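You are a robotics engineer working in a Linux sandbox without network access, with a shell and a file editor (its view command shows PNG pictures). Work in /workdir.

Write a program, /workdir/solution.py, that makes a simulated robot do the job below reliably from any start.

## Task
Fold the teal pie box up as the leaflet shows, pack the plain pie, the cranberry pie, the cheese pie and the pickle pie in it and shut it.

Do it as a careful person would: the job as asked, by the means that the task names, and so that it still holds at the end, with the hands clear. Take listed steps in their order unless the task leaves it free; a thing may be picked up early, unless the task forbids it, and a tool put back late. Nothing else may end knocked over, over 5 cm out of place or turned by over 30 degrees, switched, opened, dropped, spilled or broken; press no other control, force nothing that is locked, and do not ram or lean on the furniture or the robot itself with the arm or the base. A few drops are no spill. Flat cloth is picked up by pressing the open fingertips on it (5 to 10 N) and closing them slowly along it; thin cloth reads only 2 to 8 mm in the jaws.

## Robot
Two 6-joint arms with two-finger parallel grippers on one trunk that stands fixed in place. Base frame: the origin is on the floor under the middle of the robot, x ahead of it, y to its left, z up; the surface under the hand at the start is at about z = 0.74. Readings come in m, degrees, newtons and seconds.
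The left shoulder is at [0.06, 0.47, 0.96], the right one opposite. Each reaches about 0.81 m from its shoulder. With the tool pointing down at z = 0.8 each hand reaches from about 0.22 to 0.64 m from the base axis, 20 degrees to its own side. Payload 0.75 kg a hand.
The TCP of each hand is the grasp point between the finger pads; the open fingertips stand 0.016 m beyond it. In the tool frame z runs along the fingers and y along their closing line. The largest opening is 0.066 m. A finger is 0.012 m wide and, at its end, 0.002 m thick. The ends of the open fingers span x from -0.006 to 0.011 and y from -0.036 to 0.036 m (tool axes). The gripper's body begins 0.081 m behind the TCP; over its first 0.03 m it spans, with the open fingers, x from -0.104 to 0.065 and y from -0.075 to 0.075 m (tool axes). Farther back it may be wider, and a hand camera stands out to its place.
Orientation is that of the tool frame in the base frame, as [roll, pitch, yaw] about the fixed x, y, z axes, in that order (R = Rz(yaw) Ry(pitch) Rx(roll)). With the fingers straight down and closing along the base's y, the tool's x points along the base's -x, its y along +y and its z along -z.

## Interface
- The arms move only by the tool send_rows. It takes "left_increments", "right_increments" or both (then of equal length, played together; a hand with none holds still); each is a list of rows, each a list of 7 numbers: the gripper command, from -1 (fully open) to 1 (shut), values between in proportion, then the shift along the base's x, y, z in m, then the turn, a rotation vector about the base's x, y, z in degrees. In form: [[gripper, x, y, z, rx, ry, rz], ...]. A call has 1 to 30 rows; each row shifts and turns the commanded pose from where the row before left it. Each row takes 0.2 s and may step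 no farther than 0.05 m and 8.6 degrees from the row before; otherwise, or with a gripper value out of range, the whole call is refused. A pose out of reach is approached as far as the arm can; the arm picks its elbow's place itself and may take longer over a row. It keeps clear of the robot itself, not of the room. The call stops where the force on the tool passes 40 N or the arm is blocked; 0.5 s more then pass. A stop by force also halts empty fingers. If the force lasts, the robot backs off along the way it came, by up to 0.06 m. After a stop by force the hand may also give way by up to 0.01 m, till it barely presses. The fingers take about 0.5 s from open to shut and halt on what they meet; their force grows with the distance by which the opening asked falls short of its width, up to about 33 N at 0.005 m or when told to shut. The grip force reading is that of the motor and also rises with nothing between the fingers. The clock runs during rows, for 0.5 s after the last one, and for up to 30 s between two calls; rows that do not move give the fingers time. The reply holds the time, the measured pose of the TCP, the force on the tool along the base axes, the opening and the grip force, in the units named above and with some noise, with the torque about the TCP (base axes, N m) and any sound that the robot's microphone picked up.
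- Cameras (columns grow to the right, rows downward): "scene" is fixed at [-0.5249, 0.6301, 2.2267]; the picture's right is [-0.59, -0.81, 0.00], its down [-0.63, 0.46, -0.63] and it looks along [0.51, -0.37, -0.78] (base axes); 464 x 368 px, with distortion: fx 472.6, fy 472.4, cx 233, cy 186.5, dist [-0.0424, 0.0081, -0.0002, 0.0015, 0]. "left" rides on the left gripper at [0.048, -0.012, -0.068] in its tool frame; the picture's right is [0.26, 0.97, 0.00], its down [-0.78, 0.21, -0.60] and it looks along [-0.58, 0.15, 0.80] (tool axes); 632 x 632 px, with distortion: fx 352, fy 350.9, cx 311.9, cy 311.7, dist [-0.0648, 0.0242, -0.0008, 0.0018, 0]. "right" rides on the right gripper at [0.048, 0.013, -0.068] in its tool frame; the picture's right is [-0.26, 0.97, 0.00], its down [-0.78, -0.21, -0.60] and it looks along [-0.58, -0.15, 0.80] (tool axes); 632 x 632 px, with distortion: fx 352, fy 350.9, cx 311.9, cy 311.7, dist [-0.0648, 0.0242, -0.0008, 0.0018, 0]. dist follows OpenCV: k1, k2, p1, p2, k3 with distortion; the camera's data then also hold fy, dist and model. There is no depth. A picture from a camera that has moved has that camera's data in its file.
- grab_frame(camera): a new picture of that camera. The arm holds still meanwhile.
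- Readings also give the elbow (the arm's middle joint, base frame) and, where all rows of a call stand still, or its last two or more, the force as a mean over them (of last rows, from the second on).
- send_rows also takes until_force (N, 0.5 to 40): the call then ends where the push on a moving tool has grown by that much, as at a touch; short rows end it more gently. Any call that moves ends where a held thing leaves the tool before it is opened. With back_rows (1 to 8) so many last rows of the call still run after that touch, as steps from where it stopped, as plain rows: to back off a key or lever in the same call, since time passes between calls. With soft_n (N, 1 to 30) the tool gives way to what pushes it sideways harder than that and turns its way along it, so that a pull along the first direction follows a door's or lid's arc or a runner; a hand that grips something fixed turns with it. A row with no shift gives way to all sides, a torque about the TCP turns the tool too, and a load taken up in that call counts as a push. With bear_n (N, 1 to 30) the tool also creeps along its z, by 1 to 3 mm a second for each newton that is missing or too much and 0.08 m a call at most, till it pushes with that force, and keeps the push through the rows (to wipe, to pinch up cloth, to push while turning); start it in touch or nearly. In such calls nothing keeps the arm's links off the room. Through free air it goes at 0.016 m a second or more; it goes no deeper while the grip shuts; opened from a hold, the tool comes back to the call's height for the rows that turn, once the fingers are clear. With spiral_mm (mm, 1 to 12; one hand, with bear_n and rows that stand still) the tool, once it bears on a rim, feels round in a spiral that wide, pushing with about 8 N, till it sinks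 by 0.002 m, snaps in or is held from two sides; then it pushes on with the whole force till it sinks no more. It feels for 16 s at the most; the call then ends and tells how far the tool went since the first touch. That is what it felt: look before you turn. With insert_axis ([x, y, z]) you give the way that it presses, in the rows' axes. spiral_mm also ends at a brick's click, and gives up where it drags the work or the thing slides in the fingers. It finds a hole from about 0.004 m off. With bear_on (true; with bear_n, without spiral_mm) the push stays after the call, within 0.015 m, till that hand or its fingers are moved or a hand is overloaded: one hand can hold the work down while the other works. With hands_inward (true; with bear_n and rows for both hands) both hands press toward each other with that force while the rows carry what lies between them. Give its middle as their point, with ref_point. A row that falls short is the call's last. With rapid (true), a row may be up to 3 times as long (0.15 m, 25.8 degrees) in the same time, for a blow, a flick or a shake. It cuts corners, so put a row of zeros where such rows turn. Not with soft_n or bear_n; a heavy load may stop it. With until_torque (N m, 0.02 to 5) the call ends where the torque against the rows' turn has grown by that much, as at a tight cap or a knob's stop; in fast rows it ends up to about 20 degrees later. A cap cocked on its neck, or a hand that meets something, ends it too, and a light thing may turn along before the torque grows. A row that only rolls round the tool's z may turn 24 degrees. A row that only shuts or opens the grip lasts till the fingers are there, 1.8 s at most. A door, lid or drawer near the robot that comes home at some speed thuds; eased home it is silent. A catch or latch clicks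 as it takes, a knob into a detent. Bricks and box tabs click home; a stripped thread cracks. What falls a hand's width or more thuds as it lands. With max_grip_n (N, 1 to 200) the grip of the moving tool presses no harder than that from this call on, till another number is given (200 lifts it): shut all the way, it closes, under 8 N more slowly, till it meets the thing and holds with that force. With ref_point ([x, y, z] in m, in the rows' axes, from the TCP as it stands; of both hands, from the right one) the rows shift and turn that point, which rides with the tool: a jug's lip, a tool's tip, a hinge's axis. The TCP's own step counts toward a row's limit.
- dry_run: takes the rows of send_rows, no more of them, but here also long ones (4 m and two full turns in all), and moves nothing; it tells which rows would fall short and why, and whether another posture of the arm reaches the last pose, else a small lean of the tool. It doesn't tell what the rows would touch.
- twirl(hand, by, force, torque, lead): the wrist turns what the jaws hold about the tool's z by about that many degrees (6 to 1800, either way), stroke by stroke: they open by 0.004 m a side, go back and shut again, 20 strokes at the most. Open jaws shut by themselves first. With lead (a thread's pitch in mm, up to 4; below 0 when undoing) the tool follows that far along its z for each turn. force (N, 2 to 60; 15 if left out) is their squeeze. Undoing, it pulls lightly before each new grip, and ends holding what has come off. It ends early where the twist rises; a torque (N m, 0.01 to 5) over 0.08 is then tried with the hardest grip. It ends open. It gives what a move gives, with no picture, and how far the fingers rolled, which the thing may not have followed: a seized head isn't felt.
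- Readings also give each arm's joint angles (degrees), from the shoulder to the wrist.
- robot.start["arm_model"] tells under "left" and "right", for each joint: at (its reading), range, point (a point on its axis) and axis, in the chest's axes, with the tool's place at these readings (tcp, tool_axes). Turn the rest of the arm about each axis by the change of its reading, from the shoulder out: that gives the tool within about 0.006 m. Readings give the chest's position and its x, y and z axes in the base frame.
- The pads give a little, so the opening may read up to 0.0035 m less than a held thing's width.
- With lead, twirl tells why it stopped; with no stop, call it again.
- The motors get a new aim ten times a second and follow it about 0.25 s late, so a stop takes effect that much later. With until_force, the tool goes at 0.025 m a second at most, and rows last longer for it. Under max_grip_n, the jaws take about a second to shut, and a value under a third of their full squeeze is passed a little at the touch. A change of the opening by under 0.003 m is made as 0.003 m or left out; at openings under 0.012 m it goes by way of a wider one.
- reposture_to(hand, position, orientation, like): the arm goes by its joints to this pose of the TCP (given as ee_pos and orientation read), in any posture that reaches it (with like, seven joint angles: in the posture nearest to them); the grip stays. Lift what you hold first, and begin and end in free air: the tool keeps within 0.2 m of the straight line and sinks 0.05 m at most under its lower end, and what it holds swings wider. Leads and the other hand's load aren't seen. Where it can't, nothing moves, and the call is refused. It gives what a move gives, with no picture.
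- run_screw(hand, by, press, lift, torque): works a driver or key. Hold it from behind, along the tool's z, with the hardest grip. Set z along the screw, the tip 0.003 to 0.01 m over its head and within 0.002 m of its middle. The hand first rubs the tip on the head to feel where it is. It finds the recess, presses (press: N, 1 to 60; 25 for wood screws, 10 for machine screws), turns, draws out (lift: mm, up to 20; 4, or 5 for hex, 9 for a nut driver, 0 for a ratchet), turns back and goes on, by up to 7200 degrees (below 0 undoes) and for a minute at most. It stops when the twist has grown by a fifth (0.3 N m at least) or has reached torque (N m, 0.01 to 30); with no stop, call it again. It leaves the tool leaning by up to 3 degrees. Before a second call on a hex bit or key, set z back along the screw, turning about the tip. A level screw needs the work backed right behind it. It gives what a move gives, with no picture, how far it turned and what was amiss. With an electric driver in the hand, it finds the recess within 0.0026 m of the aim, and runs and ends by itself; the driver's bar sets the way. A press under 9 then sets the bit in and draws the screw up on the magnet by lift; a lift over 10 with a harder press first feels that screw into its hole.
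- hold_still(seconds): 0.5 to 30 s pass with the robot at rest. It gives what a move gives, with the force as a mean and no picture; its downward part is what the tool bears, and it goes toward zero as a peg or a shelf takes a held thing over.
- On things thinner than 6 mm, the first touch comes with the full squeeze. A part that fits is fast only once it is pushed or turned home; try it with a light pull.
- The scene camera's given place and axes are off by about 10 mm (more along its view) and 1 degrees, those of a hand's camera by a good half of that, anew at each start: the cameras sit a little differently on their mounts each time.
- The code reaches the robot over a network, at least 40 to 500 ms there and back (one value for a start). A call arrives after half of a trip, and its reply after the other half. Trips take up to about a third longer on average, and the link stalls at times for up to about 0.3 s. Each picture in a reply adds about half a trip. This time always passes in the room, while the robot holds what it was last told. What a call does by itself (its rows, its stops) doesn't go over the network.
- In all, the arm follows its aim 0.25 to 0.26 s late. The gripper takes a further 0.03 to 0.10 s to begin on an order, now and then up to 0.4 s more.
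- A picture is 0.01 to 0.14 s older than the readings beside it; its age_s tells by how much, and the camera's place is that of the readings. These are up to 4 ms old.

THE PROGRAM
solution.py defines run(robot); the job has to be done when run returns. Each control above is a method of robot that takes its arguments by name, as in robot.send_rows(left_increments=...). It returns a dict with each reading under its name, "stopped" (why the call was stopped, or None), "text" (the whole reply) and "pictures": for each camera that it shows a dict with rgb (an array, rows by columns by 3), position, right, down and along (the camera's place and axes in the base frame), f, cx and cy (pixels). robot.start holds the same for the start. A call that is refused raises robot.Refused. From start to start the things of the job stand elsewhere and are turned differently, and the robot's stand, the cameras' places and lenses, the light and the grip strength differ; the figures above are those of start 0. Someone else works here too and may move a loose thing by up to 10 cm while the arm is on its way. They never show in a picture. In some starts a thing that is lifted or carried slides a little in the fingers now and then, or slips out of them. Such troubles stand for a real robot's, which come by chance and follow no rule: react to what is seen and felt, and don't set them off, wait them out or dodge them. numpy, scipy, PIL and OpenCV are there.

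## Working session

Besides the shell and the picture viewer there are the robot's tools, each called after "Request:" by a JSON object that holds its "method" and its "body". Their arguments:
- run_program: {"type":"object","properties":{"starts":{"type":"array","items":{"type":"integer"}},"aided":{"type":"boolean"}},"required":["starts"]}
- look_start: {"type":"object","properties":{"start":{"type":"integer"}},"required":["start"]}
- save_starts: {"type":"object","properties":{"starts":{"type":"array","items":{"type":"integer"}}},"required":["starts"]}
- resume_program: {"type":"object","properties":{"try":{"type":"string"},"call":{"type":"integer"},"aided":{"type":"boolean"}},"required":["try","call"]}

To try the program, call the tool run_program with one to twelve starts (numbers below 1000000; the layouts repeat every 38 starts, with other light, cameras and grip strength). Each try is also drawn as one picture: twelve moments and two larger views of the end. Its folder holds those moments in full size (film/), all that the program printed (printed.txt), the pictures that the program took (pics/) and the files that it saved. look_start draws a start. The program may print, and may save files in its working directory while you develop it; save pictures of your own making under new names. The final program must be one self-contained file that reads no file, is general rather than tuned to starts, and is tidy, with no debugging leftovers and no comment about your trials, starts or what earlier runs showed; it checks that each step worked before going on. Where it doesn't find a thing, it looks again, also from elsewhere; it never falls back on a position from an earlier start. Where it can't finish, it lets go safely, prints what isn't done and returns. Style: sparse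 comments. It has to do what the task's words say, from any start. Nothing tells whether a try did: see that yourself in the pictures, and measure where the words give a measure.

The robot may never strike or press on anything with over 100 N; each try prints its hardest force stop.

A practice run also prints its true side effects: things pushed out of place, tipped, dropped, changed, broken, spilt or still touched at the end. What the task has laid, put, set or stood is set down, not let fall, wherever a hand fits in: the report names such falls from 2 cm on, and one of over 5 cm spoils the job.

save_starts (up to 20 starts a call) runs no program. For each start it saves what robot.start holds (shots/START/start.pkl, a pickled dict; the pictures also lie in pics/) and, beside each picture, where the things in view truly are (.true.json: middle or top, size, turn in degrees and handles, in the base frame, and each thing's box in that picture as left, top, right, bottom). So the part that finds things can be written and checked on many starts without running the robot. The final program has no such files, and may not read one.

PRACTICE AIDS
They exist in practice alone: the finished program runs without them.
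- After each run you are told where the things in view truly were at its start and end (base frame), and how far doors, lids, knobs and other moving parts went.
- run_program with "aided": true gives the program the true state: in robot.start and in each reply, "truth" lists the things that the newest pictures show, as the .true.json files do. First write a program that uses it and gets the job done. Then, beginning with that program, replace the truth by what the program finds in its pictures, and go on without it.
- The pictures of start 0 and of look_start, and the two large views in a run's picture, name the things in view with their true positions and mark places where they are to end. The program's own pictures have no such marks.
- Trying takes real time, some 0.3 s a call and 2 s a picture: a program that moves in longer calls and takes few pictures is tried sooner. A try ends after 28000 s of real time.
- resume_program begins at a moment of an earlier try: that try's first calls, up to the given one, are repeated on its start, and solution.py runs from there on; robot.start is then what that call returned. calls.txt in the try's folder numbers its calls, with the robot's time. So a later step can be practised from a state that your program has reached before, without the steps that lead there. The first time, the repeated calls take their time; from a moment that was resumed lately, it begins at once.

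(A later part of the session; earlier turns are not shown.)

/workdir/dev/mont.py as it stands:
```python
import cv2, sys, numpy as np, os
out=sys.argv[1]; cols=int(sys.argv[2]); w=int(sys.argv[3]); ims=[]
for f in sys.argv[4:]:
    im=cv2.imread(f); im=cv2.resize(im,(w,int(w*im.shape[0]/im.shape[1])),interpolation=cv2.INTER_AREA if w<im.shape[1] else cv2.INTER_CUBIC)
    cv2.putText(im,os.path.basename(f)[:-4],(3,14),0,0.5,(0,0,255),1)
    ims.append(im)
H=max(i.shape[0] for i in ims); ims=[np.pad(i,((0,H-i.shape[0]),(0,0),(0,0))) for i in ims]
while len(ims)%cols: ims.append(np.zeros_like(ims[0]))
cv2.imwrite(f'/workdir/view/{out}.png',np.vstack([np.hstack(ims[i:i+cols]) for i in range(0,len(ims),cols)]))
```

```bash
cd /workdir && cat src/90_job.py src/80_close.py; cat /tmp/mont.py
```

```text
# ---------------------------------------------------------------- the job

# Places (x, y, yaw) at which the arms get at the carton well.
NEAR_SIDE, FAR_SIDE, MIDDLE = [(430, 70, 28), (440, 10, -28)], [(335, 60, 24), (335, 20, -24)], [(385, 45, -4)]
LID_RANGE = {"back": (0, 95), "lid": (0, 100)}


class Job(Closer):
    def recover(self, doubts):
        """Draws the hands back and finds the carton anew."""
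        for attempt in range(4):
            try:
                for hand in sorted(HANDS, key=lambda h: h in self.holding, reverse=attempt % 2):
                    self.back_off(hand, 45)
                hand = min(HANDS, key=lambda h: np.linalg.norm(SHOULDER[h] - self.box.T[:3, 3]))
                self.park(self.other(hand))
                return self.inspect(hand, doubts, 2)
            except Astray as error:
                last = error
        raise Trouble(last)

    def work(self, what, done, doubts, stroke, tries=8, looks=1):
        """Makes strokes, looking at the result of each, until a step is seen to be done."""
        self.in_vain = []
        for attempt in range(tries + 1):
            before = self.box.angles
            if done(before):
                return
            if attempt == tries:
                raise Trouble(what)
            try:
                hand = stroke(before, attempt)
                self.back_off(hand)
                self.inspect(hand, doubts, looks)
                self.wary = True
            except Astray:
                self.recover(doubts)
                self.wary = False
            gained = sum(abs(self.box.angles[crease] - before[crease]) for crease in doubts) > 5
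            self.in_vain = [] if gained or self.last_way is None else self.in_vain + [self.last_way]

    def edge_height(self, edge):
        return self.box.point(edge.panel, *edge.places[0][0])[2] - TABLE - CARD / 2

    def fold_side(self, s):
        edge, spots = side_edge(s), FAR_SIDE if s * cos(self.box.yaw) > 0 else NEAR_SIDE

        def stroke(angles, attempt):
            angle = angles[edge.crease]
            if angle < 6:
                return self.nip(self.situate(lambda: self.plan_nip(edge, 36, min(16 + attempt / 2, 18)), spots, 1.6))
            peak = 147 if angle < 70 else np.clip(147 + 1.4 * (90 - angle), 150, 158)
            return self.hook(self.situate(lambda: self.plan_hook(edge, peak), spots, 2.2), 30)

        self.work(f"the {edge.crease} wall is not up", lambda a: a[edge.crease] > 84,
                  {edge.crease: (0, 108)} | {ear + SIGN[s]: (-60, 20) for ear in ("fear", "bear")}, stroke, 16)

    def fold_ear(self, ear):
        def stroke(_, attempt):
            self.turn_round()
            return self.sweep(self.situate(lambda: self.plan_ear(ear, min(134 + 4 * attempt, 146)), MIDDLE, 1.45), 8)

        self.work(f"the {ear} ear is not in", lambda a: a[ear] > 68, {ear: (-60, 105)}, stroke)

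    def fold_front(self):
        def stroke(angles, attempt):
            self.fixed = set()
            if angles["front"] < 35 and self.edge_height(front_edge()) < 8:
                return self.prop(self.situate(self.plan_prop, MIDDLE, 1.2))
            if angles["front"] < 35:
                return self.hook(self.situate(lambda: self.plan_hook(front_edge(), 90), MIDDLE, 1.2), 3)
            return self.roll(self.situate(self.plan_roll, MIDDLE, 1.0))

        self.work("the front wall is not locked", lambda a: self.fixed and a["front"] > 80,
                  {"front": (0, 99), "ridge": (0, 99), "inner": (0, 108)}, stroke, 14)

    def raise_lid(self):
        edge = lid_edge("lid", {"back": 11, "flap": 5})

        def stroke(angles, attempt):
            if self.edge_height(edge) < 24:
                return self.nip(self.situate(lambda: self.plan_nip(edge, min(30 + 3 * attempt, 39), 8), MIDDLE, 1.1))
            return self.play_plan(self.situate(lambda: self.plan_raise(min(6 + attempt, 10)), MIDDLE, 1.3), -6, 30)

        self.work("the back wall is not up", lambda a: a["back"] > 33, LID_RANGE | {"flap": (-30, 45)}, stroke)

    def fold_hem(self, panel, enough, bend):
        def stroke(angles, attempt):
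            if angles[panel] < 58 or panel == "flap":
                return self.play_plan(self.situate(lambda: self.plan_bend(panel, bend + 2 * min(attempt, 5)), MIDDLE, 1.4), -6, 3)
            return self.play_plan(self.situate(lambda: self.plan_clamp(panel, min(160 + 2 * attempt, 168)), MIDDLE, 1.6), -3, 10)

        self.work(f"the lid's {panel} is not folded in", lambda a: a[panel] > enough, LID_RANGE | {panel: (-15, 120)}, stroke)

    @property
    def packing_spots(self):
        return [(max(345, self.table_edge + 100), -10, 0)]

    def slots(self):
        shoulder = min(SHOULDER.values(), key=lambda p: np.linalg.norm(p - self.pies[PIES[-1]]))
        return sorted(SLOTS, key=lambda slot: -np.linalg.norm(self.box.at(*slot) - shoulder))

    def stow(self, kind):
        self.box = self.box.holding(apply(inv(self.box.T), self.pies.pop(kind)))

    def plan_packing(self):
        """The dearest of the plans for the pies and for the lid after them; None if one of them has none."""
        box, pies, plans = self.box, dict(self.pies), [self.plan_shut()]
        for kind, slot in zip(PIES, self.slots()):
            if plans[-1]:
                plans.append(self.plan_carry(kind, slot))
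                self.pies[kind] = self.box.at(*slot)
                self.stow(kind)
        self.box, self.pies = box, pies
        return plans[-1] and max(plans, key=lambda plan: plan.cost)

    def pack(self, kind, slot):
        def miss():
            return np.linalg.norm((self.pies[kind] - self.box.at(*slot))[:2])

        for _ in range(6):
            source = self.pies[kind]
            try:
                plan = self.situate(lambda: self.plan_carry(kind, slot), self.packing_spots, np.inf)
                self.carry(plan, kind, slot)
                self.pies[kind], share = fit_pie(self.look(plan.hand), self.pies[kind])
                if share > 0.3 and miss() < 12:
                    return self.stow(kind)
            except Astray:
                self.recover({})
            if not self.seek_pies(list(self.pies), [self.pies[kind], source, self.box.at(*slot), *PIE_SPOTS]):
                break
            if miss() < 12:
                return self.stow(kind)
        raise Trouble(f"the {kind} pie is not packed")

    def pack_pies(self):
        for hand in HANDS:
            self.let_go(hand)
        try:
            self.seek_pies(PIES, [np.mean(list(self.pies.values()), 0), *self.pies.values()])
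            self.situate(self.plan_packing, self.packing_spots, 3.6)
        except Astray:
            self.recover({})
        for kind, slot in zip(PIES, self.slots()):
            self.pack(kind, slot)

    def shut_lid(self):
        def stroke(angles, _):
            if angles["flap"] < 40 and angles["back"] + angles["lid"] < 150:
                return self.play_plan(self.situate(lambda: self.plan_bend("flap", 112), self.packing_spots, 2.5), -6, 3)
            return self.shut(self.situate(self.plan_shut, self.packing_spots, 1.5))

        self.work("the lid is not shut", lambda a: a["back"] + a["lid"] > 177,
                  {"back": (21, 96), "lid": (0, 99), "flap": (-24, 100)}, stroke, 7, 2)

    def steps(self):
        far = lambda: 1 if cos(self.box.yaw) > 0 else -1
        return [
            ("finding the things", self.survey),
            ("folding up the sides", lambda: [self.fold_side(s * far()) for s in (1, -1)]),
            ("folding in the front ears", lambda: [self.fold_ear("fear" + n) for n in SIGN.values()]),
            ("locking the front wall", self.fold_front),
            ("folding in the back ears", lambda: [self.fold_ear("bear" + n) for n in SIGN.values()]),
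            ("raising the back wall", self.raise_lid),
            ("folding the wings", lambda: [self.fold_hem("wing" + n, 89, 124) for n in SIGN.values()]),
            ("folding the flap", lambda: self.fold_hem("flap", 48, 106)),
            ("packing the pies", self.pack_pies),
            ("shutting the lid", self.shut_lid),
        ]

    def withdraw(self):
        for act in (self.back_off, self.park):
            for hand in sorted(HANDS, key=lambda h: h in self.holding):
                try:
                    act(hand)
                except Trouble as error:
                    print(f"The {hand} hand is not clear: {error}")


def run(robot):
    job = Job(robot)
    steps = job.steps()
    for index, (_, step) in enumerate(steps):
        try:
            step()
        except (Trouble, robot.Refused) as error:
            print(f"Stopped: {error}. Not done: {', '.join(name for name, _ in steps[index:])}.")
            break
    else:
        print("The box is folded, packed and shut.")
    if job.box is not None:
        job.withdraw()
# ---------------------------------------------------------------- shutting the lid

LID_AJAR, FLAP_IN = 70.0, 10
# The front hand's tilt, place and push; the rear hand's tilt and downward push. From row FLAP_IN on the front hand leaves.
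SHUTTING = ((30, -115, 0, 29, 3), (30, -100, 1.5, 29, 3), (30, -90, 3, 29, 3), (31, -82, 4.5, 29, 4), (32, -76, 6, 29, 5),
            (32, -75, 6, 29, 6), (35, -75, 6, 26, 8), (39, -75, 6, 23, 10), (42, -76, 6, 20, 12), (42, -78, 6, 17, 12),
            (42, -86, 3, 15, 11), (42, -110, 0, 14, 10), (42, -130, 0, 10, 12), (42, -130, 0, 8, 15))


def fork(end, tilt, yaw, flip):
    """A tool orientation in the box frame that points at the rear (end 1) or front (-1) with one finger over the other, and the lower finger."""
    R = rot(Z * yaw) @ aim(vec(0, -end * sin(tilt), -cos(tilt)), flip * X)
    return R, -end * flip


def rear_stops(box, u, yaw, flip):
    """The lower finger sets the back wall upright; then the hand turns about it, and the upper finger brings the lid over."""
    def stop(tilt, y, force, back=90.0, z=36.0):
        R, low = fork(1, tilt, yaw * tilt / 70, flip)
        opening = MAX_OPEN if force else (height - 39) / sin(tilt)
        T = pose(vec(u, y, z) - R @ fingertip(opening, low), R)
        tip = apply(T, fingertip(opening + 2 * TIP_THICK, -low)) - vec(0, 91.5 + 44.9 * cos(back), CARD / 2 + 44.9 * sin(back))
        shape = box.bent({"back": back, "lid": max(max(atan(tip[2], tip[1]) + 1, 52 * (y < far)) - back, box.angles["lid"])})
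        return Stop(box.T @ T, opening, box.way(0, -force, 0) - Z * 3 * cos(tilt) * (force > 0), shape, -box.way(*Y))

    back, slope = box.angles["back"], np.clip(box.angles["back"] + box.angles["lid"], 25, 89)
    height = np.clip(box.point("lid", 0, 309.6)[2] - TABLE - 35, 55, 100)
    far = 132 + 44.9 * cos(back) + (height - 44.9 * sin(back)) * cos(slope) / sin(slope)
    return [stop(68, far + 25, 0, back)] + [stop(68, y, f, b) for y, f, b in zip(np.linspace(far - 18, 93, 5), (0, 1, 2, 4, 7), np.linspace(back, 90, 5))] + \
        [stop(tilt, 93, force) for tilt, force in ((60, 8), (52, 8), (44, 7), (37, 5), (31, 3))]


def fence_stops(box, u, yaw, flip):
    """The shut fingers stand against the front wall."""
    R = box.T[:3, :3] @ fork(-1, 46, yaw, flip)[0]
    T = touching(box, "front", u, -124, R, 0, 0)
    return [Stop(shifted(T, box.way(0, -25, 30)), 0, NO_FORCE, box), Stop(shifted(T, box.way(0, -6, 0)), 0, NO_FORCE, box), Stop(T, 0, NO_FORCE, box)]


def horn_stops(box, u, yaw, flip):
    """The back of the shut fingers pushes the flap's edge in over the front wall and leads it down like a shoehorn."""
    def stop(tilt, y, force, z=58.0):
        R, low = fork(-1, tilt, yaw, flip)
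        return Stop(box.T @ pose(vec(u, y, z) - R @ fingertip(2 * TIP_THICK, -low), R), 0, box.way(0, force, 0), box)

    return [stop(32, -140, 0, 62)] + [stop(*row[:3]) for row in SHUTTING] + [stop(42, -150, 0, 90)]


def press_stops(box, u, yaw, flip):
    """The rear hand turns on about its lower finger, so that the upper one presses the lid down; the last three stops leave it."""
    def stop(tilt, forward, down, y=93.0, z=36.0):
        R, low = fork(1, tilt, yaw * tilt / 70, flip)
        shape = box.bent({"back": 90, "lid": np.interp(tilt, [8, 31], [90, LID_AJAR]), "flap": 90})
        return Stop(box.T @ pose(vec(u, y, z) - R @ fingertip(MAX_OPEN, low), R), MAX_OPEN, box.way(0, -forward, -down), shape)

    return [stop(tilt, force + 1, down) for _, _, force, tilt, down in SHUTTING] + \
        [stop(10, 0, 0, 98, 40), stop(14, 0, 0, 110, 70), stop(25, 0, 0, 135, 115)]


class Closer(Packer):
    def plan_shut(self):
        """Plans for the rear and the front hand, with the joint cost in the first; None if either has none."""
        ajar = {"back": 90, "lid": LID_AJAR}
        hows = [(abs(u) / 30 + (yaw / 20) ** 2, (u, yaw, flip)) for u in (0, -20, 20) for yaw in range(-20, 21, 10) for flip in (-1, 1)]
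        rear, front = HANDS[::1 if cos(self.box.yaw) > 0 else -1]
        pushes = self.choose(rear, [(k, -how[2], lambda box, how=how: rear_stops(box, *how) + press_stops(box, *how)) for k, how in hows],
                             ["back", "lid"], tries=30)
        guides = self.choose(front, [(k, 0, lambda box, how=how: fence_stops(box, *how) + horn_stops(box.bent(ajar | {"flap": 90}), *how))
                                     for k, how in hows], ["front", "ridge", "inner", "flap", "lid"], tries=30)
        return pushes and guides and pushes._replace(cost=(pushes.cost + guides.cost) / 2, hold=guides)

    def shut(self, plan):
        """Brings the lid over with its wings inside the sides, tucks the flap in and presses the lid home."""
        rear, front, count = plan.hand, plan.hold.hand, len(SHUTTING)
        self.take_up(plan._replace(hold=None))
        self.observe(rear)
        pushes = plan.stops(self.box)[:-count - 3]
        fence = self.begin(plan.hold)[:3]
        self.stroke(front, fence)
        self.duet({rear: pushes, front: [fence[-1]._replace(push=-0.8 * stop.push * [1, 1, 0]) for stop in pushes]})
        self.box = self.box.bent({"back": 90, "lid": LID_AJAR})
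        guides = plan.hold.stops(self.box)[3:]
        self.stroke(front, [fence[1], guides[0]])
        self.observe(front)
        guides, pushes = plan.hold.stops(self.box)[4:], plan.stops(self.box)[-count - 3:]
        extra, turn = np.zeros((2, 3)), self.box.T[:3, :3]
        for index, (push, guide) in enumerate(zip(pushes[:count], guides)):
            if index == FLAP_IN and max(self[rear].tip(finger)[2] for finger in (-1, 1)) > TABLE + 65:
                self.stroke(rear, pushes[:1])
                raise Astray("the flap did not slide in")
            self.duet({hand: [stop._replace(T=shifted(stop.T, turn @ e))] for hand, stop, e in zip((rear, front), (push, guide), extra)}, 4)
            lags = np.array([self[rear].lag, self[front].lag]) @ turn - extra
            lags[1, 1] -= lags[0, 1]
            extra = np.clip(extra + 0.6 * lags * [0, 1, 1], [[0, -9, -12], [0, -5, -5]], [[0, 5, 5], [0, 12, 12]])
        self.pause(20)
        self.duet({rear: pushes[count:], front: guides[-1:] * 3})
        self.box = self.box.bent({"lid": 90, "flap": 90})
        return front
import sys,cv2,numpy as np,os
out=sys.argv[1]; cols=int(sys.argv[2]); size=int(sys.argv[3]); fs=sys.argv[4:]
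ims=[]
for f in fs:
    im=cv2.imread(f); h,w=im.shape[:2]; im=cv2.resize(im,(size,int(size*h/w)),interpolation=cv2.INTER_AREA)
    pad=np.zeros((size,size,3),np.uint8); pad[:im.shape[0]]=im[:size]
    lab=f.split('/')[-3][-3:]+' '+os.path.basename(f)[:-4]
    cv2.putText(pad,lab,(4,16),0,0.5,(0,255,255),1); ims.append(pad)
while len(ims)%cols: ims.append(np.zeros_like(ims[0]))
cv2.imwrite(out,np.vstack([np.hstack(ims[i:i+cols]) for i in range(0,len(ims),cols)]))
```

Request:
{"method": "run_program", "body": {"starts": [376,377,378,379,381,384,387,398,400,406,408,411]}}

```text
start 376: the program ran to its end; ended at 1277 s after 302 calls; force stops 0; side effects: none; picture: runs/096_start376/film.png
truly, at the start (base frame, m): teal pie box middle [0.321, 0.171, 0.741], turned 25.0 degrees; plain pie middle [0.351, -0.303, 0.76], turned 48.0 degrees; teal pie box inside top [0.32, 0.172, 0.743], turned 25.0 degrees; cranberry pie middle [0.409, -0.238, 0.76], turned 88.0 degrees; cheese pie middle [0.285, -0.244, 0.76], turned 128.0 degrees; pickle pie middle [0.344, -0.179, 0.76], turned 168.0 degrees; teal pie box front wall middle [0.368, 0.067, 0.741], turned to -0.0 degrees (shut 90.0, open 0.0); teal pie box wall top middle [0.379, 0.043, 0.741], turned to -0.0 degrees (shut 90.0, open 0.0); teal pie box inner wall middle [0.39, 0.02, 0.741], turned to 0.0 degrees (shut 90.0, open 0.0); teal pie box left front ear middle [0.27, 0.019, 0.741], turned to -0.0 degrees (shut 90.0, open 0.0); teal pie box right front ear middle [0.469, 0.11, 0.741], turned to -0.0 degrees (shut 90.0, open 0.0); teal pie box left side middle [0.222, 0.125, 0.741], turned to 0.0 degrees (shut 90.0, open 0.0); pie tray middle [0.347, -0.241, 0.744], turned 48.0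 degrees; teal pie box right side middle [0.42, 0.216, 0.741], turned to 0.0 degrees (shut 90.0, open 0.0); pie box leaflet middle [0.595, 0.165, 0.873], turned -86.0 degrees; teal pie box back wall middle [0.273, 0.275, 0.741], turned to -0.0 degrees (shut 90.0, open 0.0)
truly, at the end (base frame, m): teal pie box middle [0.305, 0.147, 0.742], turned 32.0 degrees; plain pie middle [0.351, -0.303, 0.76], turned 48.0 degrees; teal pie box inside top [0.304, 0.148, 0.743], turned 32.0 degrees; cranberry pie middle [0.409, -0.238, 0.76], turned 88.0 degrees; cheese pie middle [0.285, -0.244, 0.76], turned 128.0 degrees; pickle pie middle [0.344, -0.179, 0.76], turned 168.0 degrees; teal pie box right lid wing middle [0.271, 0.392, 0.742], turned to 0.0 degrees (shut 90.0, open 0.0); teal pie box right back ear middle [0.331, 0.293, 0.764], turned to -29.6 degrees (shut 90.0, open 0.0); teal pie box lid middle [0.188, 0.337, 0.741], turned to 0.0 degrees (shut 90.0, open 0.0); pie tray middle [0.347, -0.241, 0.744], turned 48.0 degrees; teal pie box back wall middle [0.245, 0.244, 0.741], turned to -0.0 degrees (shut 90.0, open 0.0); teal pie box right side middle [0.378, 0.192, 0.764], turned to 90.3 degrees (shut 90.0, open 0.0)
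truly, parts that move: teal pie box front wall turns from 90 (shut) to 0 (open) degrees: -0 at the start, -0 to 0.5 on the way, 0.5 at the end; teal pie box wall top turns from 90 (shut) to 0 (open) degrees: -0 at the start, -0 to -0 on the way, -0 at the end; teal pie box inner wall turns from 90 (shut) to 0 (open) degrees: 0 at the start, 0 to 0 on the way, -0 at the end; teal pie box left front ear turns from 90 (shut) to 0 (open) degrees: -0 at the start, -0 to 0.1 on the way, 0.1 at the end; teal pie box right front ear turns from 90 (shut) to 0 (open) degrees: -0 at the start, -55.3 to -0 on the way, -29.5 at the end; teal pie box left side turns from 90 (shut) to 0 (open) degrees: 0 at the start, 0 to 44.1 on the way, 19.4 at the end; teal pie box right side turns from 90 (shut) to 0 (open) degrees: 0 at the start, 0 to 153.5 on the way, 90.3 at the end; teal pie box back wall turns from 90 (shut) to 0 (open) degrees: -0 at the start, -0 to 0.1 on the way, -0 at the end
Stopped: the side- wall is not up. Not done: folding up the sides, folding in the front ears, locking the front wall, folding in the back ears, raising the back wall, folding the wings, folding the flap, packing the pies, shutting the lid.

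start 377: the program ran to its end; ended at 1500 s after 513 calls; force stops 0; side effects: none; picture: runs/096_start377/film.png
truly, at the start (base frame, m): teal pie box middle [0.374, 0.159, 0.741], turned 24.0 degrees; plain pie middle [0.429, -0.339, 0.76], turned 12.0 degrees; teal pie box inside top [0.373, 0.161, 0.743], turned 24.0 degrees; cranberry pie middle [0.515, -0.32, 0.76], turned 52.0 degrees; cheese pie middle [0.41, -0.253, 0.76], turned 92.0 degrees; pickle pie middle [0.496, -0.234, 0.76], turned 132.0 degrees; teal pie box left front ear middle [0.322, 0.008, 0.741], turned to -0.0 degrees (shut 90.0, open 0.0); teal pie box left side middle [0.274, 0.114, 0.741], turned to 0.0 degrees (shut 90.0, open 0.0); teal pie box front wall middle [0.42, 0.055, 0.741], turned to -0.0 degrees (shut 90.0, open 0.0); teal pie box wall top middle [0.431, 0.031, 0.741], turned to -0.0 degrees (shut 90.0, open 0.0); teal pie box inner wall middle [0.441, 0.008, 0.741], turned to 0.0 degrees (shut 90.0, open 0.0); pie tray middle [0.463, -0.286, 0.744], turned 12.0 degrees; teal pie box left back ear middle [0.228, 0.218, 0.741], turned to 0.0 degrees (shut 90.0, open 0.0); teal pie box right front ear middle [0.521, 0.097, 0.741], turned to -0.0 degrees (shut 90.0, open 0.0); teal pie box right side middle [0.473, 0.204, 0.741], turned to 0.0 degrees (shut 90.0, open 0.0); teal pie box back wall middle [0.327, 0.263, 0.741], turned to -0.0 degrees (shut 90.0, open 0.0)
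truly, at the end (base frame, m): teal pie box inside top [0.345, -0.003, 0.743], turned 1.0 degrees; pie tray middle [0.463, -0.286, 0.744], turned 12.0 degrees
truly, parts that move: teal pie box left front ear turns from 90 (shut) to 0 (open) degrees: -0 at the start, -44.7 to 139 on the way, 89.6 at the end; teal pie box left side turns from 90 (shut) to 0 (open) degrees: 0 at the start, 0 to 150.5 on the way, 89.4 at the end; teal pie box front wall turns from 90 (shut) to 0 (open) degrees: -0 at the start, -3 to 91.9 on the way, 89.5 at the end; teal pie box wall top turns from 90 (shut) to 0 (open) degrees: -0 at the start, -0 to 98.4 on the way, 79.6 at the end; teal pie box inner wall turns from 90 (shut) to 0 (open) degrees: 0 at the start, 0 to 109.7 on the way, 99.3 at the end; teal pie box left back ear turns from 90 (shut) to 0 (open) degrees: 0 at the start, -44.7 to 140.4 on the way, 89.5 at the end; teal pie box right front ear turns from 90 (shut) to 0 (open) degrees: -0 at the start, -48.3 to 135 on the way, 89.6 at the end; teal pie box right side turns from 90 (shut) to 0 (open) degrees: 0 at the start, 0 to 151.5 on the way, 89.4 at the end
The box is folded, packed and shut.

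start 378: the program ran to its end; ended at 1772 s after 580 calls; force stops 0; side effects: none; picture: runs/096_start378/film.png
truly, at the start (base frame, m): teal pie box middle [0.44, 0.125, 0.741], turned 28.0 degrees; plain pie middle [0.402, -0.272, 0.76], turned -34.0 degrees; teal pie box inside top [0.439, 0.126, 0.743], turned 28.0 degrees; cranberry pie middle [0.475, -0.321, 0.76], turned 6.0 degrees; cheese pie middle [0.452, -0.199, 0.76], turned 46.0 degrees; pickle pie middle [0.525, -0.249, 0.76], turned 86.0 degrees; teal pie box left side middle [0.343, 0.074, 0.741], turned to 0.0 degrees (shut 90.0, open 0.0); teal pie box left front ear middle [0.398, -0.029, 0.741], turned to -0.0 degrees (shut 90.0, open 0.0); teal pie box front wall middle [0.493, 0.024, 0.741], turned to -0.0 degrees (shut 90.0, open 0.0); teal pie box left back ear middle [0.291, 0.174, 0.741], turned to 0.0 degrees (shut 90.0, open 0.0); teal pie box wall top middle [0.506, 0.001, 0.741], turned to -0.0 degrees (shut 90.0, open 0.0); teal pie box inner wall middle [0.517, -0.021, 0.741], turned to 0.0 degrees (shut 90.0, open 0.0); teal pie box back wall middle [0.387, 0.226, 0.741], turned to -0.0 degrees (shut 90.0, open 0.0); teal pie box right side middle [0.536, 0.176, 0.741], turned to 0.0 degrees (shut 90.0, open 0.0); teal pie box right front ear middle [0.591, 0.073, 0.741], turned to -0.0 degrees (shut 90.0, open 0.0); teal pie box left lid wing middle [0.246, 0.278, 0.741], turned to 0.0 degrees (shut 90.0, open 0.0)
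truly, at the end (base frame, m): pie tray middle [0.464, -0.26, 0.744], turned -34.0 degrees
truly, parts that move: teal pie box left side turns from 90 (shut) to 0 (open) degrees: 0 at the start, 0 to 151.2 on the way, 89.4 at the end; teal pie box left front ear turns from 90 (shut) to 0 (open) degrees: -0 at the start, -47.4 to 138.1 on the way, 89.6 at the end; teal pie box front wall turns from 90 (shut) to 0 (open) degrees: -0 at the start, -3.2 to 90.8 on the way, 89.5 at the end; teal pie box left back ear turns from 90 (shut) to 0 (open) degrees: 0 at the start, -47.4 to 136.2 on the way, 89.5 at the end; teal pie box wall top turns from 90 (shut) to 0 (open) degrees: -0 at the start, -0 to 98 on the way, 79.4 at the end; teal pie box inner wall turns from 90 (shut) to 0 (open) degrees: 0 at the start, 0 to 109.4 on the way, 99.5 at the end; teal pie box back wall turns from 90 (shut) to 0 (open) degrees: -0 at the start, -0.4 to 90.6 on the way, 89.7 at the end; teal pie box right side turns from 90 (shut) to 0 (open) degrees: 0 at the start, 0 to 154.1 on the way, 89.4 at the end
The box is folded, packed and shut.

start 379: the program ran to its end; ended at 1725 s after 613 calls; force stops 1, the hardest at 40 N; side effects: none; picture: runs/096_start379/film.png
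truly, at the start (base frame, m): teal pie box middle [0.455, 0.035, 0.741], turned -4.0 degrees; plain pie middle [0.478, -0.328, 0.76], turned 91.0 degrees; teal pie box inside top [0.456, 0.037, 0.743], turned -4.0 degrees; cranberry pie middle [0.477, -0.24, 0.76], turned 131.0 degrees; cheese pie middle [0.39, -0.33, 0.76], turned 171.0 degrees; pickle pie middle [0.389, -0.242, 0.76], turned -149.0 degrees; pie tray middle [0.433, -0.285, 0.744], turned 91.0 degrees; teal pie box left side middle [0.346, 0.042, 0.741], turned to 0.0 degrees (shut 90.0, open 0.0); teal pie box left front ear middle [0.339, -0.075, 0.741], turned to -0.0 degrees (shut 90.0, open 0.0); teal pie box left back ear middle [0.354, 0.155, 0.741], turned to 0.0 degrees (shut 90.0, open 0.0); teal pie box front wall middle [0.448, -0.079, 0.741], turned to -0.0 degrees (shut 90.0, open 0.0); teal pie box inner wall middle [0.445, -0.13, 0.741], turned to 0.0 degrees (shut 90.0, open 0.0); teal pie box wall top middle [0.446, -0.105, 0.741], turned to 0.0 degrees (shut 90.0, open 0.0); teal pie box back wall middle [0.463, 0.149, 0.741], turned to -0.0 degrees (shut 90.0, open 0.0); teal pie box right front ear middle [0.557, -0.089, 0.741], turned to -0.0 degrees (shut 90.0, open 0.0); teal pie box left lid wing middle [0.371, 0.267, 0.741], turned to 0.0 degrees (shut 90.0, open 0.0)
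truly, at the end (base frame, m): pie tray middle [0.433, -0.285, 0.744], turned 91.0 degrees
truly, parts that move: teal pie box left side turns from 90 (shut) to 0 (open) degrees: 0 at the start, 0 to 148.3 on the way, 89.4 at the end; teal pie box left front ear turns from 90 (shut) to 0 (open) degrees: -0 at the start, -35.8 to 142.8 on the way, 89.6 at the end; teal pie box left back ear turns from 90 (shut) to 0 (open) degrees: 0 at the start, -35.7 to 139.1 on the way, 89.6 at the end; teal pie box front wall turns from 90 (shut) to 0 (open) degrees: -0 at the start, -0.5 to 93.6 on the way, 89.5 at the end; teal pie box inner wall turns from 90 (shut) to 0 (open) degrees: 0 at the start, 0 to 109.7 on the way, 99.5 at the end; teal pie box wall top turns from 90 (shut) to 0 (open) degrees: 0 at the start, 0 to 97.9 on the way, 79.4 at the end; teal pie box back wall turns from 90 (shut) to 0 (open) degrees: -0 at the start, -0.3 to 90.6 on the way, 90 at the end; teal pie box right front ear turns from 90 (shut) to 0 (open) degrees: -0 at the start, -27.9 to 131.4 on the way, 89.6 at the end
The box is folded, packed and shut.

start 381: the program ran to its end; ended at 1657 s after 553 calls; force stops 1, the hardest at 40 N; side effects: none; picture: runs/096_start381/film.png
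truly, at the start (base frame, m): teal pie box middle [0.443, 0.139, 0.741], turned 9.0 degrees; plain pie middle [0.387, -0.168, 0.76], turned -111.0 degrees; teal pie box inside top [0.443, 0.14, 0.743], turned 9.0 degrees; cranberry pie middle [0.355, -0.25, 0.76], turned -71.0 degrees; cheese pie middle [0.469, -0.2, 0.76], turned -31.0 degrees; pickle pie middle [0.437, -0.282, 0.76], turned 9.0 degrees; pie tray middle [0.412, -0.225, 0.744], turned -111.0 degrees; teal pie box left side middle [0.335, 0.122, 0.741], turned to 0.0 degrees (shut 90.0, open 0.0); teal pie box left front ear middle [0.353, 0.007, 0.741], turned to -0.0 degrees (shut 90.0, open 0.0); teal pie box front wall middle [0.46, 0.026, 0.741], turned to -0.0 degrees (shut 90.0, open 0.0); teal pie box wall top middle [0.464, 0.0, 0.741], turned to -0.0 degrees (shut 90.0, open 0.0); teal pie box left back ear middle [0.318, 0.234, 0.741], turned to 0.0 degrees (shut 90.0, open 0.0); teal pie box inner wall middle [0.468, -0.025, 0.741], turned to 0.0 degrees (shut 90.0, open 0.0); teal pie box back wall middle [0.426, 0.252, 0.741], turned to -0.0 degrees (shut 90.0, open 0.0); teal pie box right side middle [0.551, 0.155, 0.741], turned to 0.0 degrees (shut 90.0, open 0.0); teal pie box right front ear middle [0.568, 0.04, 0.741], turned to -0.0 degrees (shut 90.0, open 0.0)
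truly, at the end (base frame, m): teal pie box inside top [0.382, -0.011, 0.743], turned -8.0 degrees; pie tray middle [0.412, -0.226, 0.744], turned -111.0 degrees
truly, parts that move: teal pie box left side turns from 90 (shut) to 0 (open) degrees: 0 at the start, 0 to 147.5 on the way, 89.4 at the end; teal pie box left front ear turns from 90 (shut) to 0 (open) degrees: -0 at the start, -32.2 to 138.9 on the way, 89.6 at the end; teal pie box front wall turns from 90 (shut) to 0 (open) degrees: -0 at the start, -0 to 92.1 on the way, 89.5 at the end; teal pie box wall top turns from 90 (shut) to 0 (open) degrees: -0 at the start, -0 to 98.1 on the way, 79.3 at the end; teal pie box left back ear turns from 90 (shut) to 0 (open) degrees: 0 at the start, -32.1 to 135.1 on the way, 89.6 at the end; teal pie box inner wall turns from 90 (shut) to 0 (open) degrees: 0 at the start, 0 to 109.3 on the way, 99.7 at the end; teal pie box back wall turns from 90 (shut) to 0 (open) degrees: -0 at the start, -0.1 to 90.6 on the way, 90 at the end; teal pie box right side turns from 90 (shut) to 0 (open) degrees: 0 at the start, 0 to 151.5 on the way, 89.4 at the end
The box is folded, packed and shut.

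start 384: the program ran to its end; ended at 1738 s after 576 calls; force stops 0; side effects: none; picture: runs/096_start384/film.png
truly, at the start (base frame, m): teal pie box middle [0.39, 0.18, 0.741], turned -23.0 degrees; plain pie middle [0.435, -0.146, 0.76], turned -125.0 degrees; teal pie box inside top [0.391, 0.181, 0.743], turned -23.0 degrees; cranberry pie middle [0.385, -0.218, 0.76], turned -85.0 degrees; cheese pie middle [0.507, -0.197, 0.76], turned -45.0 degrees; pickle pie middle [0.457, -0.269, 0.76], turned -5.0 degrees; pie tray middle [0.446, -0.207, 0.744], turned -125.0 degrees; teal pie box left front ear middle [0.244, 0.115, 0.741], turned to -0.0 degrees (shut 90.0, open 0.0); teal pie box wall top middle [0.335, 0.051, 0.741], turned to 0.0 degrees (shut 90.0, open 0.0); teal pie box inner wall middle [0.325, 0.027, 0.741], turned to 0.0 degrees (shut 90.0, open 0.0); teal pie box front wall middle [0.345, 0.075, 0.741], turned to -0.0 degrees (shut 90.0, open 0.0); teal pie box left side middle [0.29, 0.222, 0.741], turned to 0.0 degrees (shut 90.0, open 0.0); teal pie box right front ear middle [0.445, 0.029, 0.741], turned to -0.0 degrees (shut 90.0, open 0.0); teal pie box right side middle [0.491, 0.137, 0.741], turned to 0.0 degrees (shut 90.0, open 0.0); teal pie box left back ear middle [0.335, 0.327, 0.741], turned to 0.0 degrees (shut 90.0, open 0.0); teal pie box back wall middle [0.435, 0.285, 0.741], turned to -0.0 degrees (shut 90.0, open 0.0)
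truly, at the end (base frame, m): 
truly, parts that move: teal pie box left front ear turns from 90 (shut) to 0 (open) degrees: -0 at the start, -68.8 to 138.3 on the way, 89.6 at the end; teal pie box wall top turns from 90 (shut) to 0 (open) degrees: 0 at the start, 0 to 98.4 on the way, 79.5 at the end; teal pie box inner wall turns from 90 (shut) to 0 (open) degrees: 0 at the start, 0 to 109.8 on the way, 99.4 at the end; teal pie box front wall turns from 90 (shut) to 0 (open) degrees: -0 at the start, -1.6 to 90.7 on the way, 89.5 at the end; teal pie box left side turns from 90 (shut) to 0 (open) degrees: 0 at the start, 0 to 157.6 on the way, 89.4 at the end; teal pie box right front ear turns from 90 (shut) to 0 (open) degrees: -0 at the start, -67.6 to 133.8 on the way, 89.6 at the end; teal pie box right side turns from 90 (shut) to 0 (open) degrees: 0 at the start, 0 to 157.9 on the way, 89.4 at the end; teal pie box left back ear turns from 90 (shut) to 0 (open) degrees: 0 at the start, -68.8 to 135.9 on the way, 89.5 at the end
The box is folded, packed and shut.

start 387: the program ran to its end; ended at 1730 s after 578 calls; force stops 0; side effects: none; picture: runs/096_start387/film.png
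truly, at the start (base frame, m): teal pie box middle [0.349, 0.091, 0.741], turned -19.0 degrees; plain pie middle [0.41, -0.274, 0.76], turned 152.0 degrees; teal pie box inside top [0.35, 0.093, 0.743], turned -19.0 degrees; cranberry pie middle [0.332, -0.233, 0.76], turned -168.0 degrees; cheese pie middle [0.369, -0.352, 0.76], turned -128.0 degrees; pickle pie middle [0.291, -0.311, 0.76], turned -88.0 degrees; teal pie box front wall middle [0.311, -0.017, 0.741], turned to -0.0 degrees (shut 90.0, open 0.0); teal pie box wall top middle [0.302, -0.041, 0.741], turned to 0.0 degrees (shut 90.0, open 0.0); teal pie box right side middle [0.452, 0.055, 0.741], turned to 0.0 degrees (shut 90.0, open 0.0); teal pie box right front ear middle [0.413, -0.055, 0.741], turned to -0.0 degrees (shut 90.0, open 0.0); teal pie box inner wall middle [0.294, -0.065, 0.741], turned to 0.0 degrees (shut 90.0, open 0.0); pie tray middle [0.35, -0.292, 0.744], turned 152.0 degrees; teal pie box left side middle [0.246, 0.128, 0.741], turned to 0.0 degrees (shut 90.0, open 0.0); teal pie box back wall middle [0.387, 0.199, 0.741], turned to -0.0 degrees (shut 90.0, open 0.0); teal pie box right back ear middle [0.49, 0.162, 0.741], turned to 0.0 degrees (shut 90.0, open 0.0); teal pie box left back ear middle [0.284, 0.235, 0.741], turned to 0.0 degrees (shut 90.0, open 0.0)
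truly, at the end (base frame, m): pie tray middle [0.35, -0.292, 0.744], turned 152.0 degrees
truly, parts that move: teal pie box front wall turns from 90 (shut) to 0 (open) degrees: -0 at the start, -0.3 to 92.1 on the way, 89.5 at the end; teal pie box wall top turns from 90 (shut) to 0 (open) degrees: 0 at the start, 0 to 98.3 on the way, 79.4 at the end; teal pie box right side turns from 90 (shut) to 0 (open) degrees: 0 at the start, 0 to 148.6 on the way, 89.4 at the end; teal pie box right front ear turns from 90 (shut) to 0 (open) degrees: -0 at the start, -36.7 to 131.5 on the way, 89.6 at the end; teal pie box inner wall turns from 90 (shut) to 0 (open) degrees: 0 at the start, 0 to 109.7 on the way, 99.5 at the end; teal pie box left side turns from 90 (shut) to 0 (open) degrees: 0 at the start, 0 to 155.3 on the way, 88.6 at the end; teal pie box back wall turns from 90 (shut) to 0 (open) degrees: -0 at the start, -0.2 to 90.6 on the way, 89.8 at the end; teal pie box right back ear turns from 90 (shut) to 0 (open) degrees: 0 at the start, -36.7 to 133.8 on the way, 89.5 at the end
The box is folded, packed and shut.

start 398: the program ran to its end; ended at 1784 s after 592 calls; force stops 0; side effects: none; picture: runs/096_start398/film.png
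truly, at the start (base frame, m): teal pie box middle [0.41, 0.076, 0.741], turned -2.0 degrees; plain pie middle [0.463, -0.286, 0.76], turned 26.0 degrees; teal pie box inside top [0.41, 0.077, 0.743], turned -2.0 degrees; cranberry pie middle [0.542, -0.248, 0.76], turned 66.0 degrees; cheese pie middle [0.425, -0.207, 0.76], turned 106.0 degrees; pickle pie middle [0.504, -0.169, 0.76], turned 146.0 degrees; pie tray middle [0.484, -0.227, 0.744], turned 26.0 degrees; teal pie box left side middle [0.301, 0.079, 0.741], turned to 0.0 degrees (shut 90.0, open 0.0); teal pie box left front ear middle [0.298, -0.038, 0.741], turned to -0.0 degrees (shut 90.0, open 0.0); teal pie box front wall middle [0.407, -0.039, 0.741], turned to -0.0 degrees (shut 90.0, open 0.0); teal pie box wall top middle [0.406, -0.064, 0.741], turned to -0.0 degrees (shut 90.0, open 0.0); teal pie box inner wall middle [0.406, -0.09, 0.741], turned to 0.0 degrees (shut 90.0, open 0.0); teal pie box left back ear middle [0.305, 0.192, 0.741], turned to 0.0 degrees (shut 90.0, open 0.0); teal pie box back wall middle [0.414, 0.19, 0.741], turned to -0.0 degrees (shut 90.0, open 0.0); teal pie box right side middle [0.519, 0.073, 0.741], turned to 0.0 degrees (shut 90.0, open 0.0); teal pie box right front ear middle [0.516, -0.044, 0.741], turned to -0.0 degrees (shut 90.0, open 0.0)
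truly, at the end (base frame, m): 
truly, parts that move: teal pie box left side turns from 90 (shut) to 0 (open) degrees: 0 at the start, 0 to 151.1 on the way, 89.4 at the end; teal pie box left front ear turns from 90 (shut) to 0 (open) degrees: -0 at the start, -47.1 to 140.8 on the way, 89.6 at the end; teal pie box front wall turns from 90 (shut) to 0 (open) degrees: -0 at the start, -0.9 to 92.6 on the way, 89.5 at the end; teal pie box wall top turns from 90 (shut) to 0 (open) degrees: -0 at the start, -0 to 98.5 on the way, 79.5 at the end; teal pie box inner wall turns from 90 (shut) to 0 (open) degrees: 0 at the start, 0 to 109.7 on the way, 99.4 at the end; teal pie box left back ear turns from 90 (shut) to 0 (open) degrees: 0 at the start, -47.1 to 135.8 on the way, 89.5 at the end; teal pie box back wall turns from 90 (shut) to 0 (open) degrees: -0 at the start, -0.1 to 90.6 on the way, 89.2 at the end; teal pie box right side turns from 90 (shut) to 0 (open) degrees: 0 at the start, 0 to 149.3 on the way, 89.5 at the end
The box is folded, packed and shut.

start 400: the program ran to its end; ended at 1602 s after 564 calls; force stops 0; side effects: none; picture: runs/096_start400/film.png
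truly, at the start (base frame, m): teal pie box middle [0.405, 0.061, 0.741], turned -8.0 degrees; plain pie middle [0.414, -0.319, 0.76], turned 100.0 degrees; teal pie box inside top [0.405, 0.063, 0.743], turned -8.0 degrees; cranberry pie middle [0.399, -0.232, 0.76], turned 140.0 degrees; cheese pie middle [0.328, -0.334, 0.76], turned 180.0 degrees; pickle pie middle [0.313, -0.247, 0.76], turned -140.0 degrees; pie tray middle [0.364, -0.283, 0.744], turned 100.0 degrees; teal pie box left side middle [0.297, 0.075, 0.741], turned to 0.0 degrees (shut 90.0, open 0.0); teal pie box left front ear middle [0.281, -0.04, 0.741], turned to -0.0 degrees (shut 90.0, open 0.0); teal pie box front wall middle [0.39, -0.052, 0.741], turned to -0.0 degrees (shut 90.0, open 0.0); teal pie box wall top middle [0.386, -0.078, 0.741], turned to 0.0 degrees (shut 90.0, open 0.0); teal pie box left back ear middle [0.312, 0.188, 0.741], turned to 0.0 degrees (shut 90.0, open 0.0); teal pie box inner wall middle [0.383, -0.103, 0.741], turned to 0.0 degrees (shut 90.0, open 0.0); teal pie box back wall middle [0.42, 0.174, 0.741], turned to -0.0 degrees (shut 90.0, open 0.0); teal pie box right side middle [0.513, 0.047, 0.741], turned to 0.0 degrees (shut 90.0, open 0.0); teal pie box right front ear middle [0.498, -0.069, 0.741], turned to -0.0 degrees (shut 90.0, open 0.0)
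truly, at the end (base frame, m): teal pie box middle [0.339, -0.003, 0.741], turned 0.0 degrees; teal pie box inside top [0.339, -0.002, 0.743], turned 0.0 degrees; pie tray middle [0.363, -0.283, 0.744], turned 100.0 degrees
truly, parts that move: teal pie box left side turns from 90 (shut) to 0 (open) degrees: 0 at the start, 0 to 155.5 on the way, 89.4 at the end; teal pie box left front ear turns from 90 (shut) to 0 (open) degrees: -0 at the start, -62.1 to 137.8 on the way, 89.6 at the end; teal pie box front wall turns from 90 (shut) to 0 (open) degrees: -0 at the start, -1.9 to 92 on the way, 89.5 at the end; teal pie box wall top turns from 90 (shut) to 0 (open) degrees: 0 at the start, 0 to 98.5 on the way, 79.4 at the end; teal pie box left back ear turns from 90 (shut) to 0 (open) degrees: 0 at the start, -62 to 134.9 on the way, 89.6 at the end; teal pie box inner wall turns from 90 (shut) to 0 (open) degrees: 0 at the start, 0 to 110 on the way, 99.5 at the end; teal pie box back wall turns from 90 (shut) to 0 (open) degrees: -0 at the start, -0 to 90.6 on the way, 89.9 at the end; teal pie box right side turns from 90 (shut) to 0 (open) degrees: 0 at the start, 0 to 148.2 on the way, 89.4 at the end
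The box is folded, packed and shut.

start 406: the program ran to its end; ended at 1821 s after 638 calls; force stops 1, the hardest at 40 N; side effects: bx pickle broken; picture: runs/096_start406/film.png
truly, at the start (base frame, m): teal pie box middle [0.387, 0.136, 0.741], turned 164.0 degrees; plain pie middle [0.242, -0.389, 0.76], turned -8.0 degrees; teal pie box inside top [0.386, 0.134, 0.743], turned 164.0 degrees; cranberry pie middle [0.329, -0.402, 0.76], turned 32.0 degrees; cheese pie middle [0.255, -0.302, 0.76], turned 72.0 degrees; pickle pie middle [0.342, -0.315, 0.76], turned 112.0 degrees; teal pie box back wall middle [0.354, 0.026, 0.741], turned to -0.0 degrees (shut 90.0, open 0.0); pie tray middle [0.292, -0.352, 0.744], turned -8.0 degrees; teal pie box lid middle [0.324, -0.079, 0.741], turned to 0.0 degrees (shut 90.0, open 0.0); teal pie box left back ear middle [0.459, -0.004, 0.741], turned to 0.0 degrees (shut 90.0, open 0.0); teal pie box right back ear middle [0.25, 0.058, 0.741], turned to 0.0 degrees (shut 90.0, open 0.0); teal pie box left lid wing middle [0.418, -0.11, 0.741], turned to 0.0 degrees (shut 90.0, open 0.0); teal pie box right lid wing middle [0.227, -0.053, 0.741], turned to 0.0 degrees (shut 90.0, open 0.0); teal pie box left side middle [0.492, 0.105, 0.741], turned to 0.0 degrees (shut 90.0, open 0.0); teal pie box right side middle [0.282, 0.167, 0.741], turned to 0.0 degrees (shut 90.0, open 0.0); teal pie box lid flap middle [0.294, -0.179, 0.741], turned to 0.0 degrees (shut 90.0, open 0.0)
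truly, at the end (base frame, m): pie tray middle [0.292, -0.352, 0.744], turned -8.0 degrees
truly, parts that move: teal pie box back wall turns from 90 (shut) to 0 (open) degrees: -0 at the start, -0.2 to 90.6 on the way, 89.9 at the end; teal pie box lid turns from 90 (shut) to 0 (open) degrees: 0 at the start, -0.1 to 92.3 on the way, 92.3 at the end; teal pie box left back ear turns from 90 (shut) to 0 (open) degrees: 0 at the start, -38 to 134.9 on the way, 89.6 at the end; teal pie box right back ear turns from 90 (shut) to 0 (open) degrees: 0 at the start, -44.9 to 135.7 on the way, 89.6 at the end; teal pie box left lid wing turns from 90 (shut) to 0 (open) degrees: 0 at the start, 0 to 160.2 on the way, 94.6 at the end; teal pie box right lid wing turns from 90 (shut) to 0 (open) degrees: 0 at the start, 0 to 159.8 on the way, 92.5 at the end; teal pie box left side turns from 90 (shut) to 0 (open) degrees: 0 at the start, 0 to 148.9 on the way, 89.4 at the end; teal pie box right side turns from 90 (shut) to 0 (open) degrees: 0 at the start, 0 to 150.5 on the way, 89.4 at the end
The box is folded, packed and shut.

start 408: the program ran to its end; ended at 1558 s after 533 calls; force stops 0; side effects: none; picture: runs/096_start408/film.png
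truly, at the start (base frame, m): teal pie box middle [0.324, 0.228, 0.741], turned -5.0 degrees; plain pie middle [0.44, -0.139, 0.76], turned -123.0 degrees; teal pie box inside top [0.324, 0.229, 0.743], turned -5.0 degrees; cranberry pie middle [0.392, -0.213, 0.76], turned -83.0 degrees; cheese pie middle [0.514, -0.188, 0.76], turned -43.0 degrees; pickle pie middle [0.465, -0.261, 0.76], turned -3.0 degrees; pie tray middle [0.453, -0.2, 0.744], turned -123.0 degrees; teal pie box inner wall middle [0.309, 0.063, 0.741], turned to 0.0 degrees (shut 90.0, open 0.0); teal pie box wall top middle [0.311, 0.088, 0.741], turned to -0.0 degrees (shut 90.0, open 0.0); teal pie box front wall middle [0.314, 0.114, 0.741], turned to -0.0 degrees (shut 90.0, open 0.0); teal pie box left front ear middle [0.205, 0.122, 0.741], turned to -0.0 degrees (shut 90.0, open 0.0); teal pie box right front ear middle [0.422, 0.101, 0.741], turned to -0.0 degrees (shut 90.0, open 0.0); teal pie box left side middle [0.216, 0.238, 0.741], turned to 0.0 degrees (shut 90.0, open 0.0); teal pie box right side middle [0.433, 0.217, 0.741], turned to 0.0 degrees (shut 90.0, open 0.0); teal pie box back wall middle [0.335, 0.341, 0.741], turned to -0.0 degrees (shut 90.0, open 0.0); teal pie box left back ear middle [0.227, 0.351, 0.741], turned to 0.0 degrees (shut 90.0, open 0.0)
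truly, at the end (base frame, m): 
truly, parts that move: teal pie box inner wall turns from 90 (shut) to 0 (open) degrees: 0 at the start, 0 to 109.2 on the way, 99.6 at the end; teal pie box wall top turns from 90 (shut) to 0 (open) degrees: -0 at the start, -0.1 to 98 on the way, 79.3 at the end; teal pie box front wall turns from 90 (shut) to 0 (open) degrees: -0 at the start, -1.6 to 90.9 on the way, 89.5 at the end; teal pie box left front ear turns from 90 (shut) to 0 (open) degrees: -0 at the start, -51.2 to 139.6 on the way, 89.6 at the end; teal pie box right front ear turns from 90 (shut) to 0 (open) degrees: -0 at the start, -73.3 to 137 on the way, 89.6 at the end; teal pie box left side turns from 90 (shut) to 0 (open) degrees: 0 at the start, 0 to 152.3 on the way, 89.4 at the end; teal pie box right side turns from 90 (shut) to 0 (open) degrees: 0 at the start, 0 to 159 on the way, 89.6 at the end; teal pie box back wall turns from 90 (shut) to 0 (open) degrees: -0 at the start, -0 to 90.6 on the way, 89.5 at the end
The box is folded, packed and shut.

start 411: the program ran to its end; ended at 1911 s after 674 calls; force stops 2, the hardest at 40 N; side effects: none; picture: runs/096_start411/film.png
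truly, at the start (base frame, m): teal pie box middle [0.501, 0.212, 0.741], turned 13.0 degrees; plain pie middle [0.571, -0.145, 0.76], turned -154.0 degrees; teal pie box inside top [0.501, 0.214, 0.743], turned 13.0 degrees; cranberry pie middle [0.492, -0.184, 0.76], turned -114.0 degrees; cheese pie middle [0.61, -0.224, 0.76], turned -74.0 degrees; pickle pie middle [0.531, -0.263, 0.76], turned -34.0 degrees; teal pie box left side middle [0.395, 0.187, 0.741], turned to 0.0 degrees (shut 90.0, open 0.0); teal pie box left front ear middle [0.422, 0.073, 0.741], turned to -0.0 degrees (shut 90.0, open 0.0); teal pie box left back ear middle [0.369, 0.298, 0.741], turned to 0.0 degrees (shut 90.0, open 0.0); teal pie box front wall middle [0.528, 0.101, 0.741], turned to -0.0 degrees (shut 90.0, open 0.0); teal pie box wall top middle [0.533, 0.076, 0.741], turned to -0.0 degrees (shut 90.0, open 0.0); teal pie box inner wall middle [0.539, 0.051, 0.741], turned to 0.0 degrees (shut 90.0, open 0.0); teal pie box back wall middle [0.475, 0.323, 0.741], turned to -0.0 degrees (shut 90.0, open 0.0); pie tray middle [0.551, -0.204, 0.744], turned -154.0 degrees; teal pie box left lid wing middle [0.353, 0.41, 0.741], turned to 0.0 degrees (shut 90.0, open 0.0); teal pie box right side middle [0.608, 0.237, 0.741], turned to 0.0 degrees (shut 90.0, open 0.0)
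truly, at the end (base frame, m): 
truly, parts that move: teal pie box left side turns from 90 (shut) to 0 (open) degrees: 0 at the start, 0 to 149.9 on the way, 89.4 at the end; teal pie box left front ear turns from 90 (shut) to 0 (open) degrees: -0 at the start, -42.5 to 142.6 on the way, 89.6 at the end; teal pie box left back ear turns from 90 (shut) to 0 (open) degrees: 0 at the start, -42.5 to 132.5 on the way, 89.5 at the end; teal pie box front wall turns from 90 (shut) to 0 (open) degrees: -0 at the start, -0 to 92.6 on the way, 89.5 at the end; teal pie box wall top turns from 90 (shut) to 0 (open) degrees: -0 at the start, -0 to 98.4 on the way, 79.2 at the end; teal pie box inner wall turns from 90 (shut) to 0 (open) degrees: 0 at the start, 0 to 110 on the way, 99.8 at the end; teal pie box back wall turns from 90 (shut) to 0 (open) degrees: -0 at the start, -0.3 to 90.6 on the way, 89.9 at the end; teal pie box left lid wing turns from 90 (shut) to 0 (open) degrees: 0 at the start, 0 to 161.5 on the way, 96.1 at the end
The box is folded, packed and shut.
```

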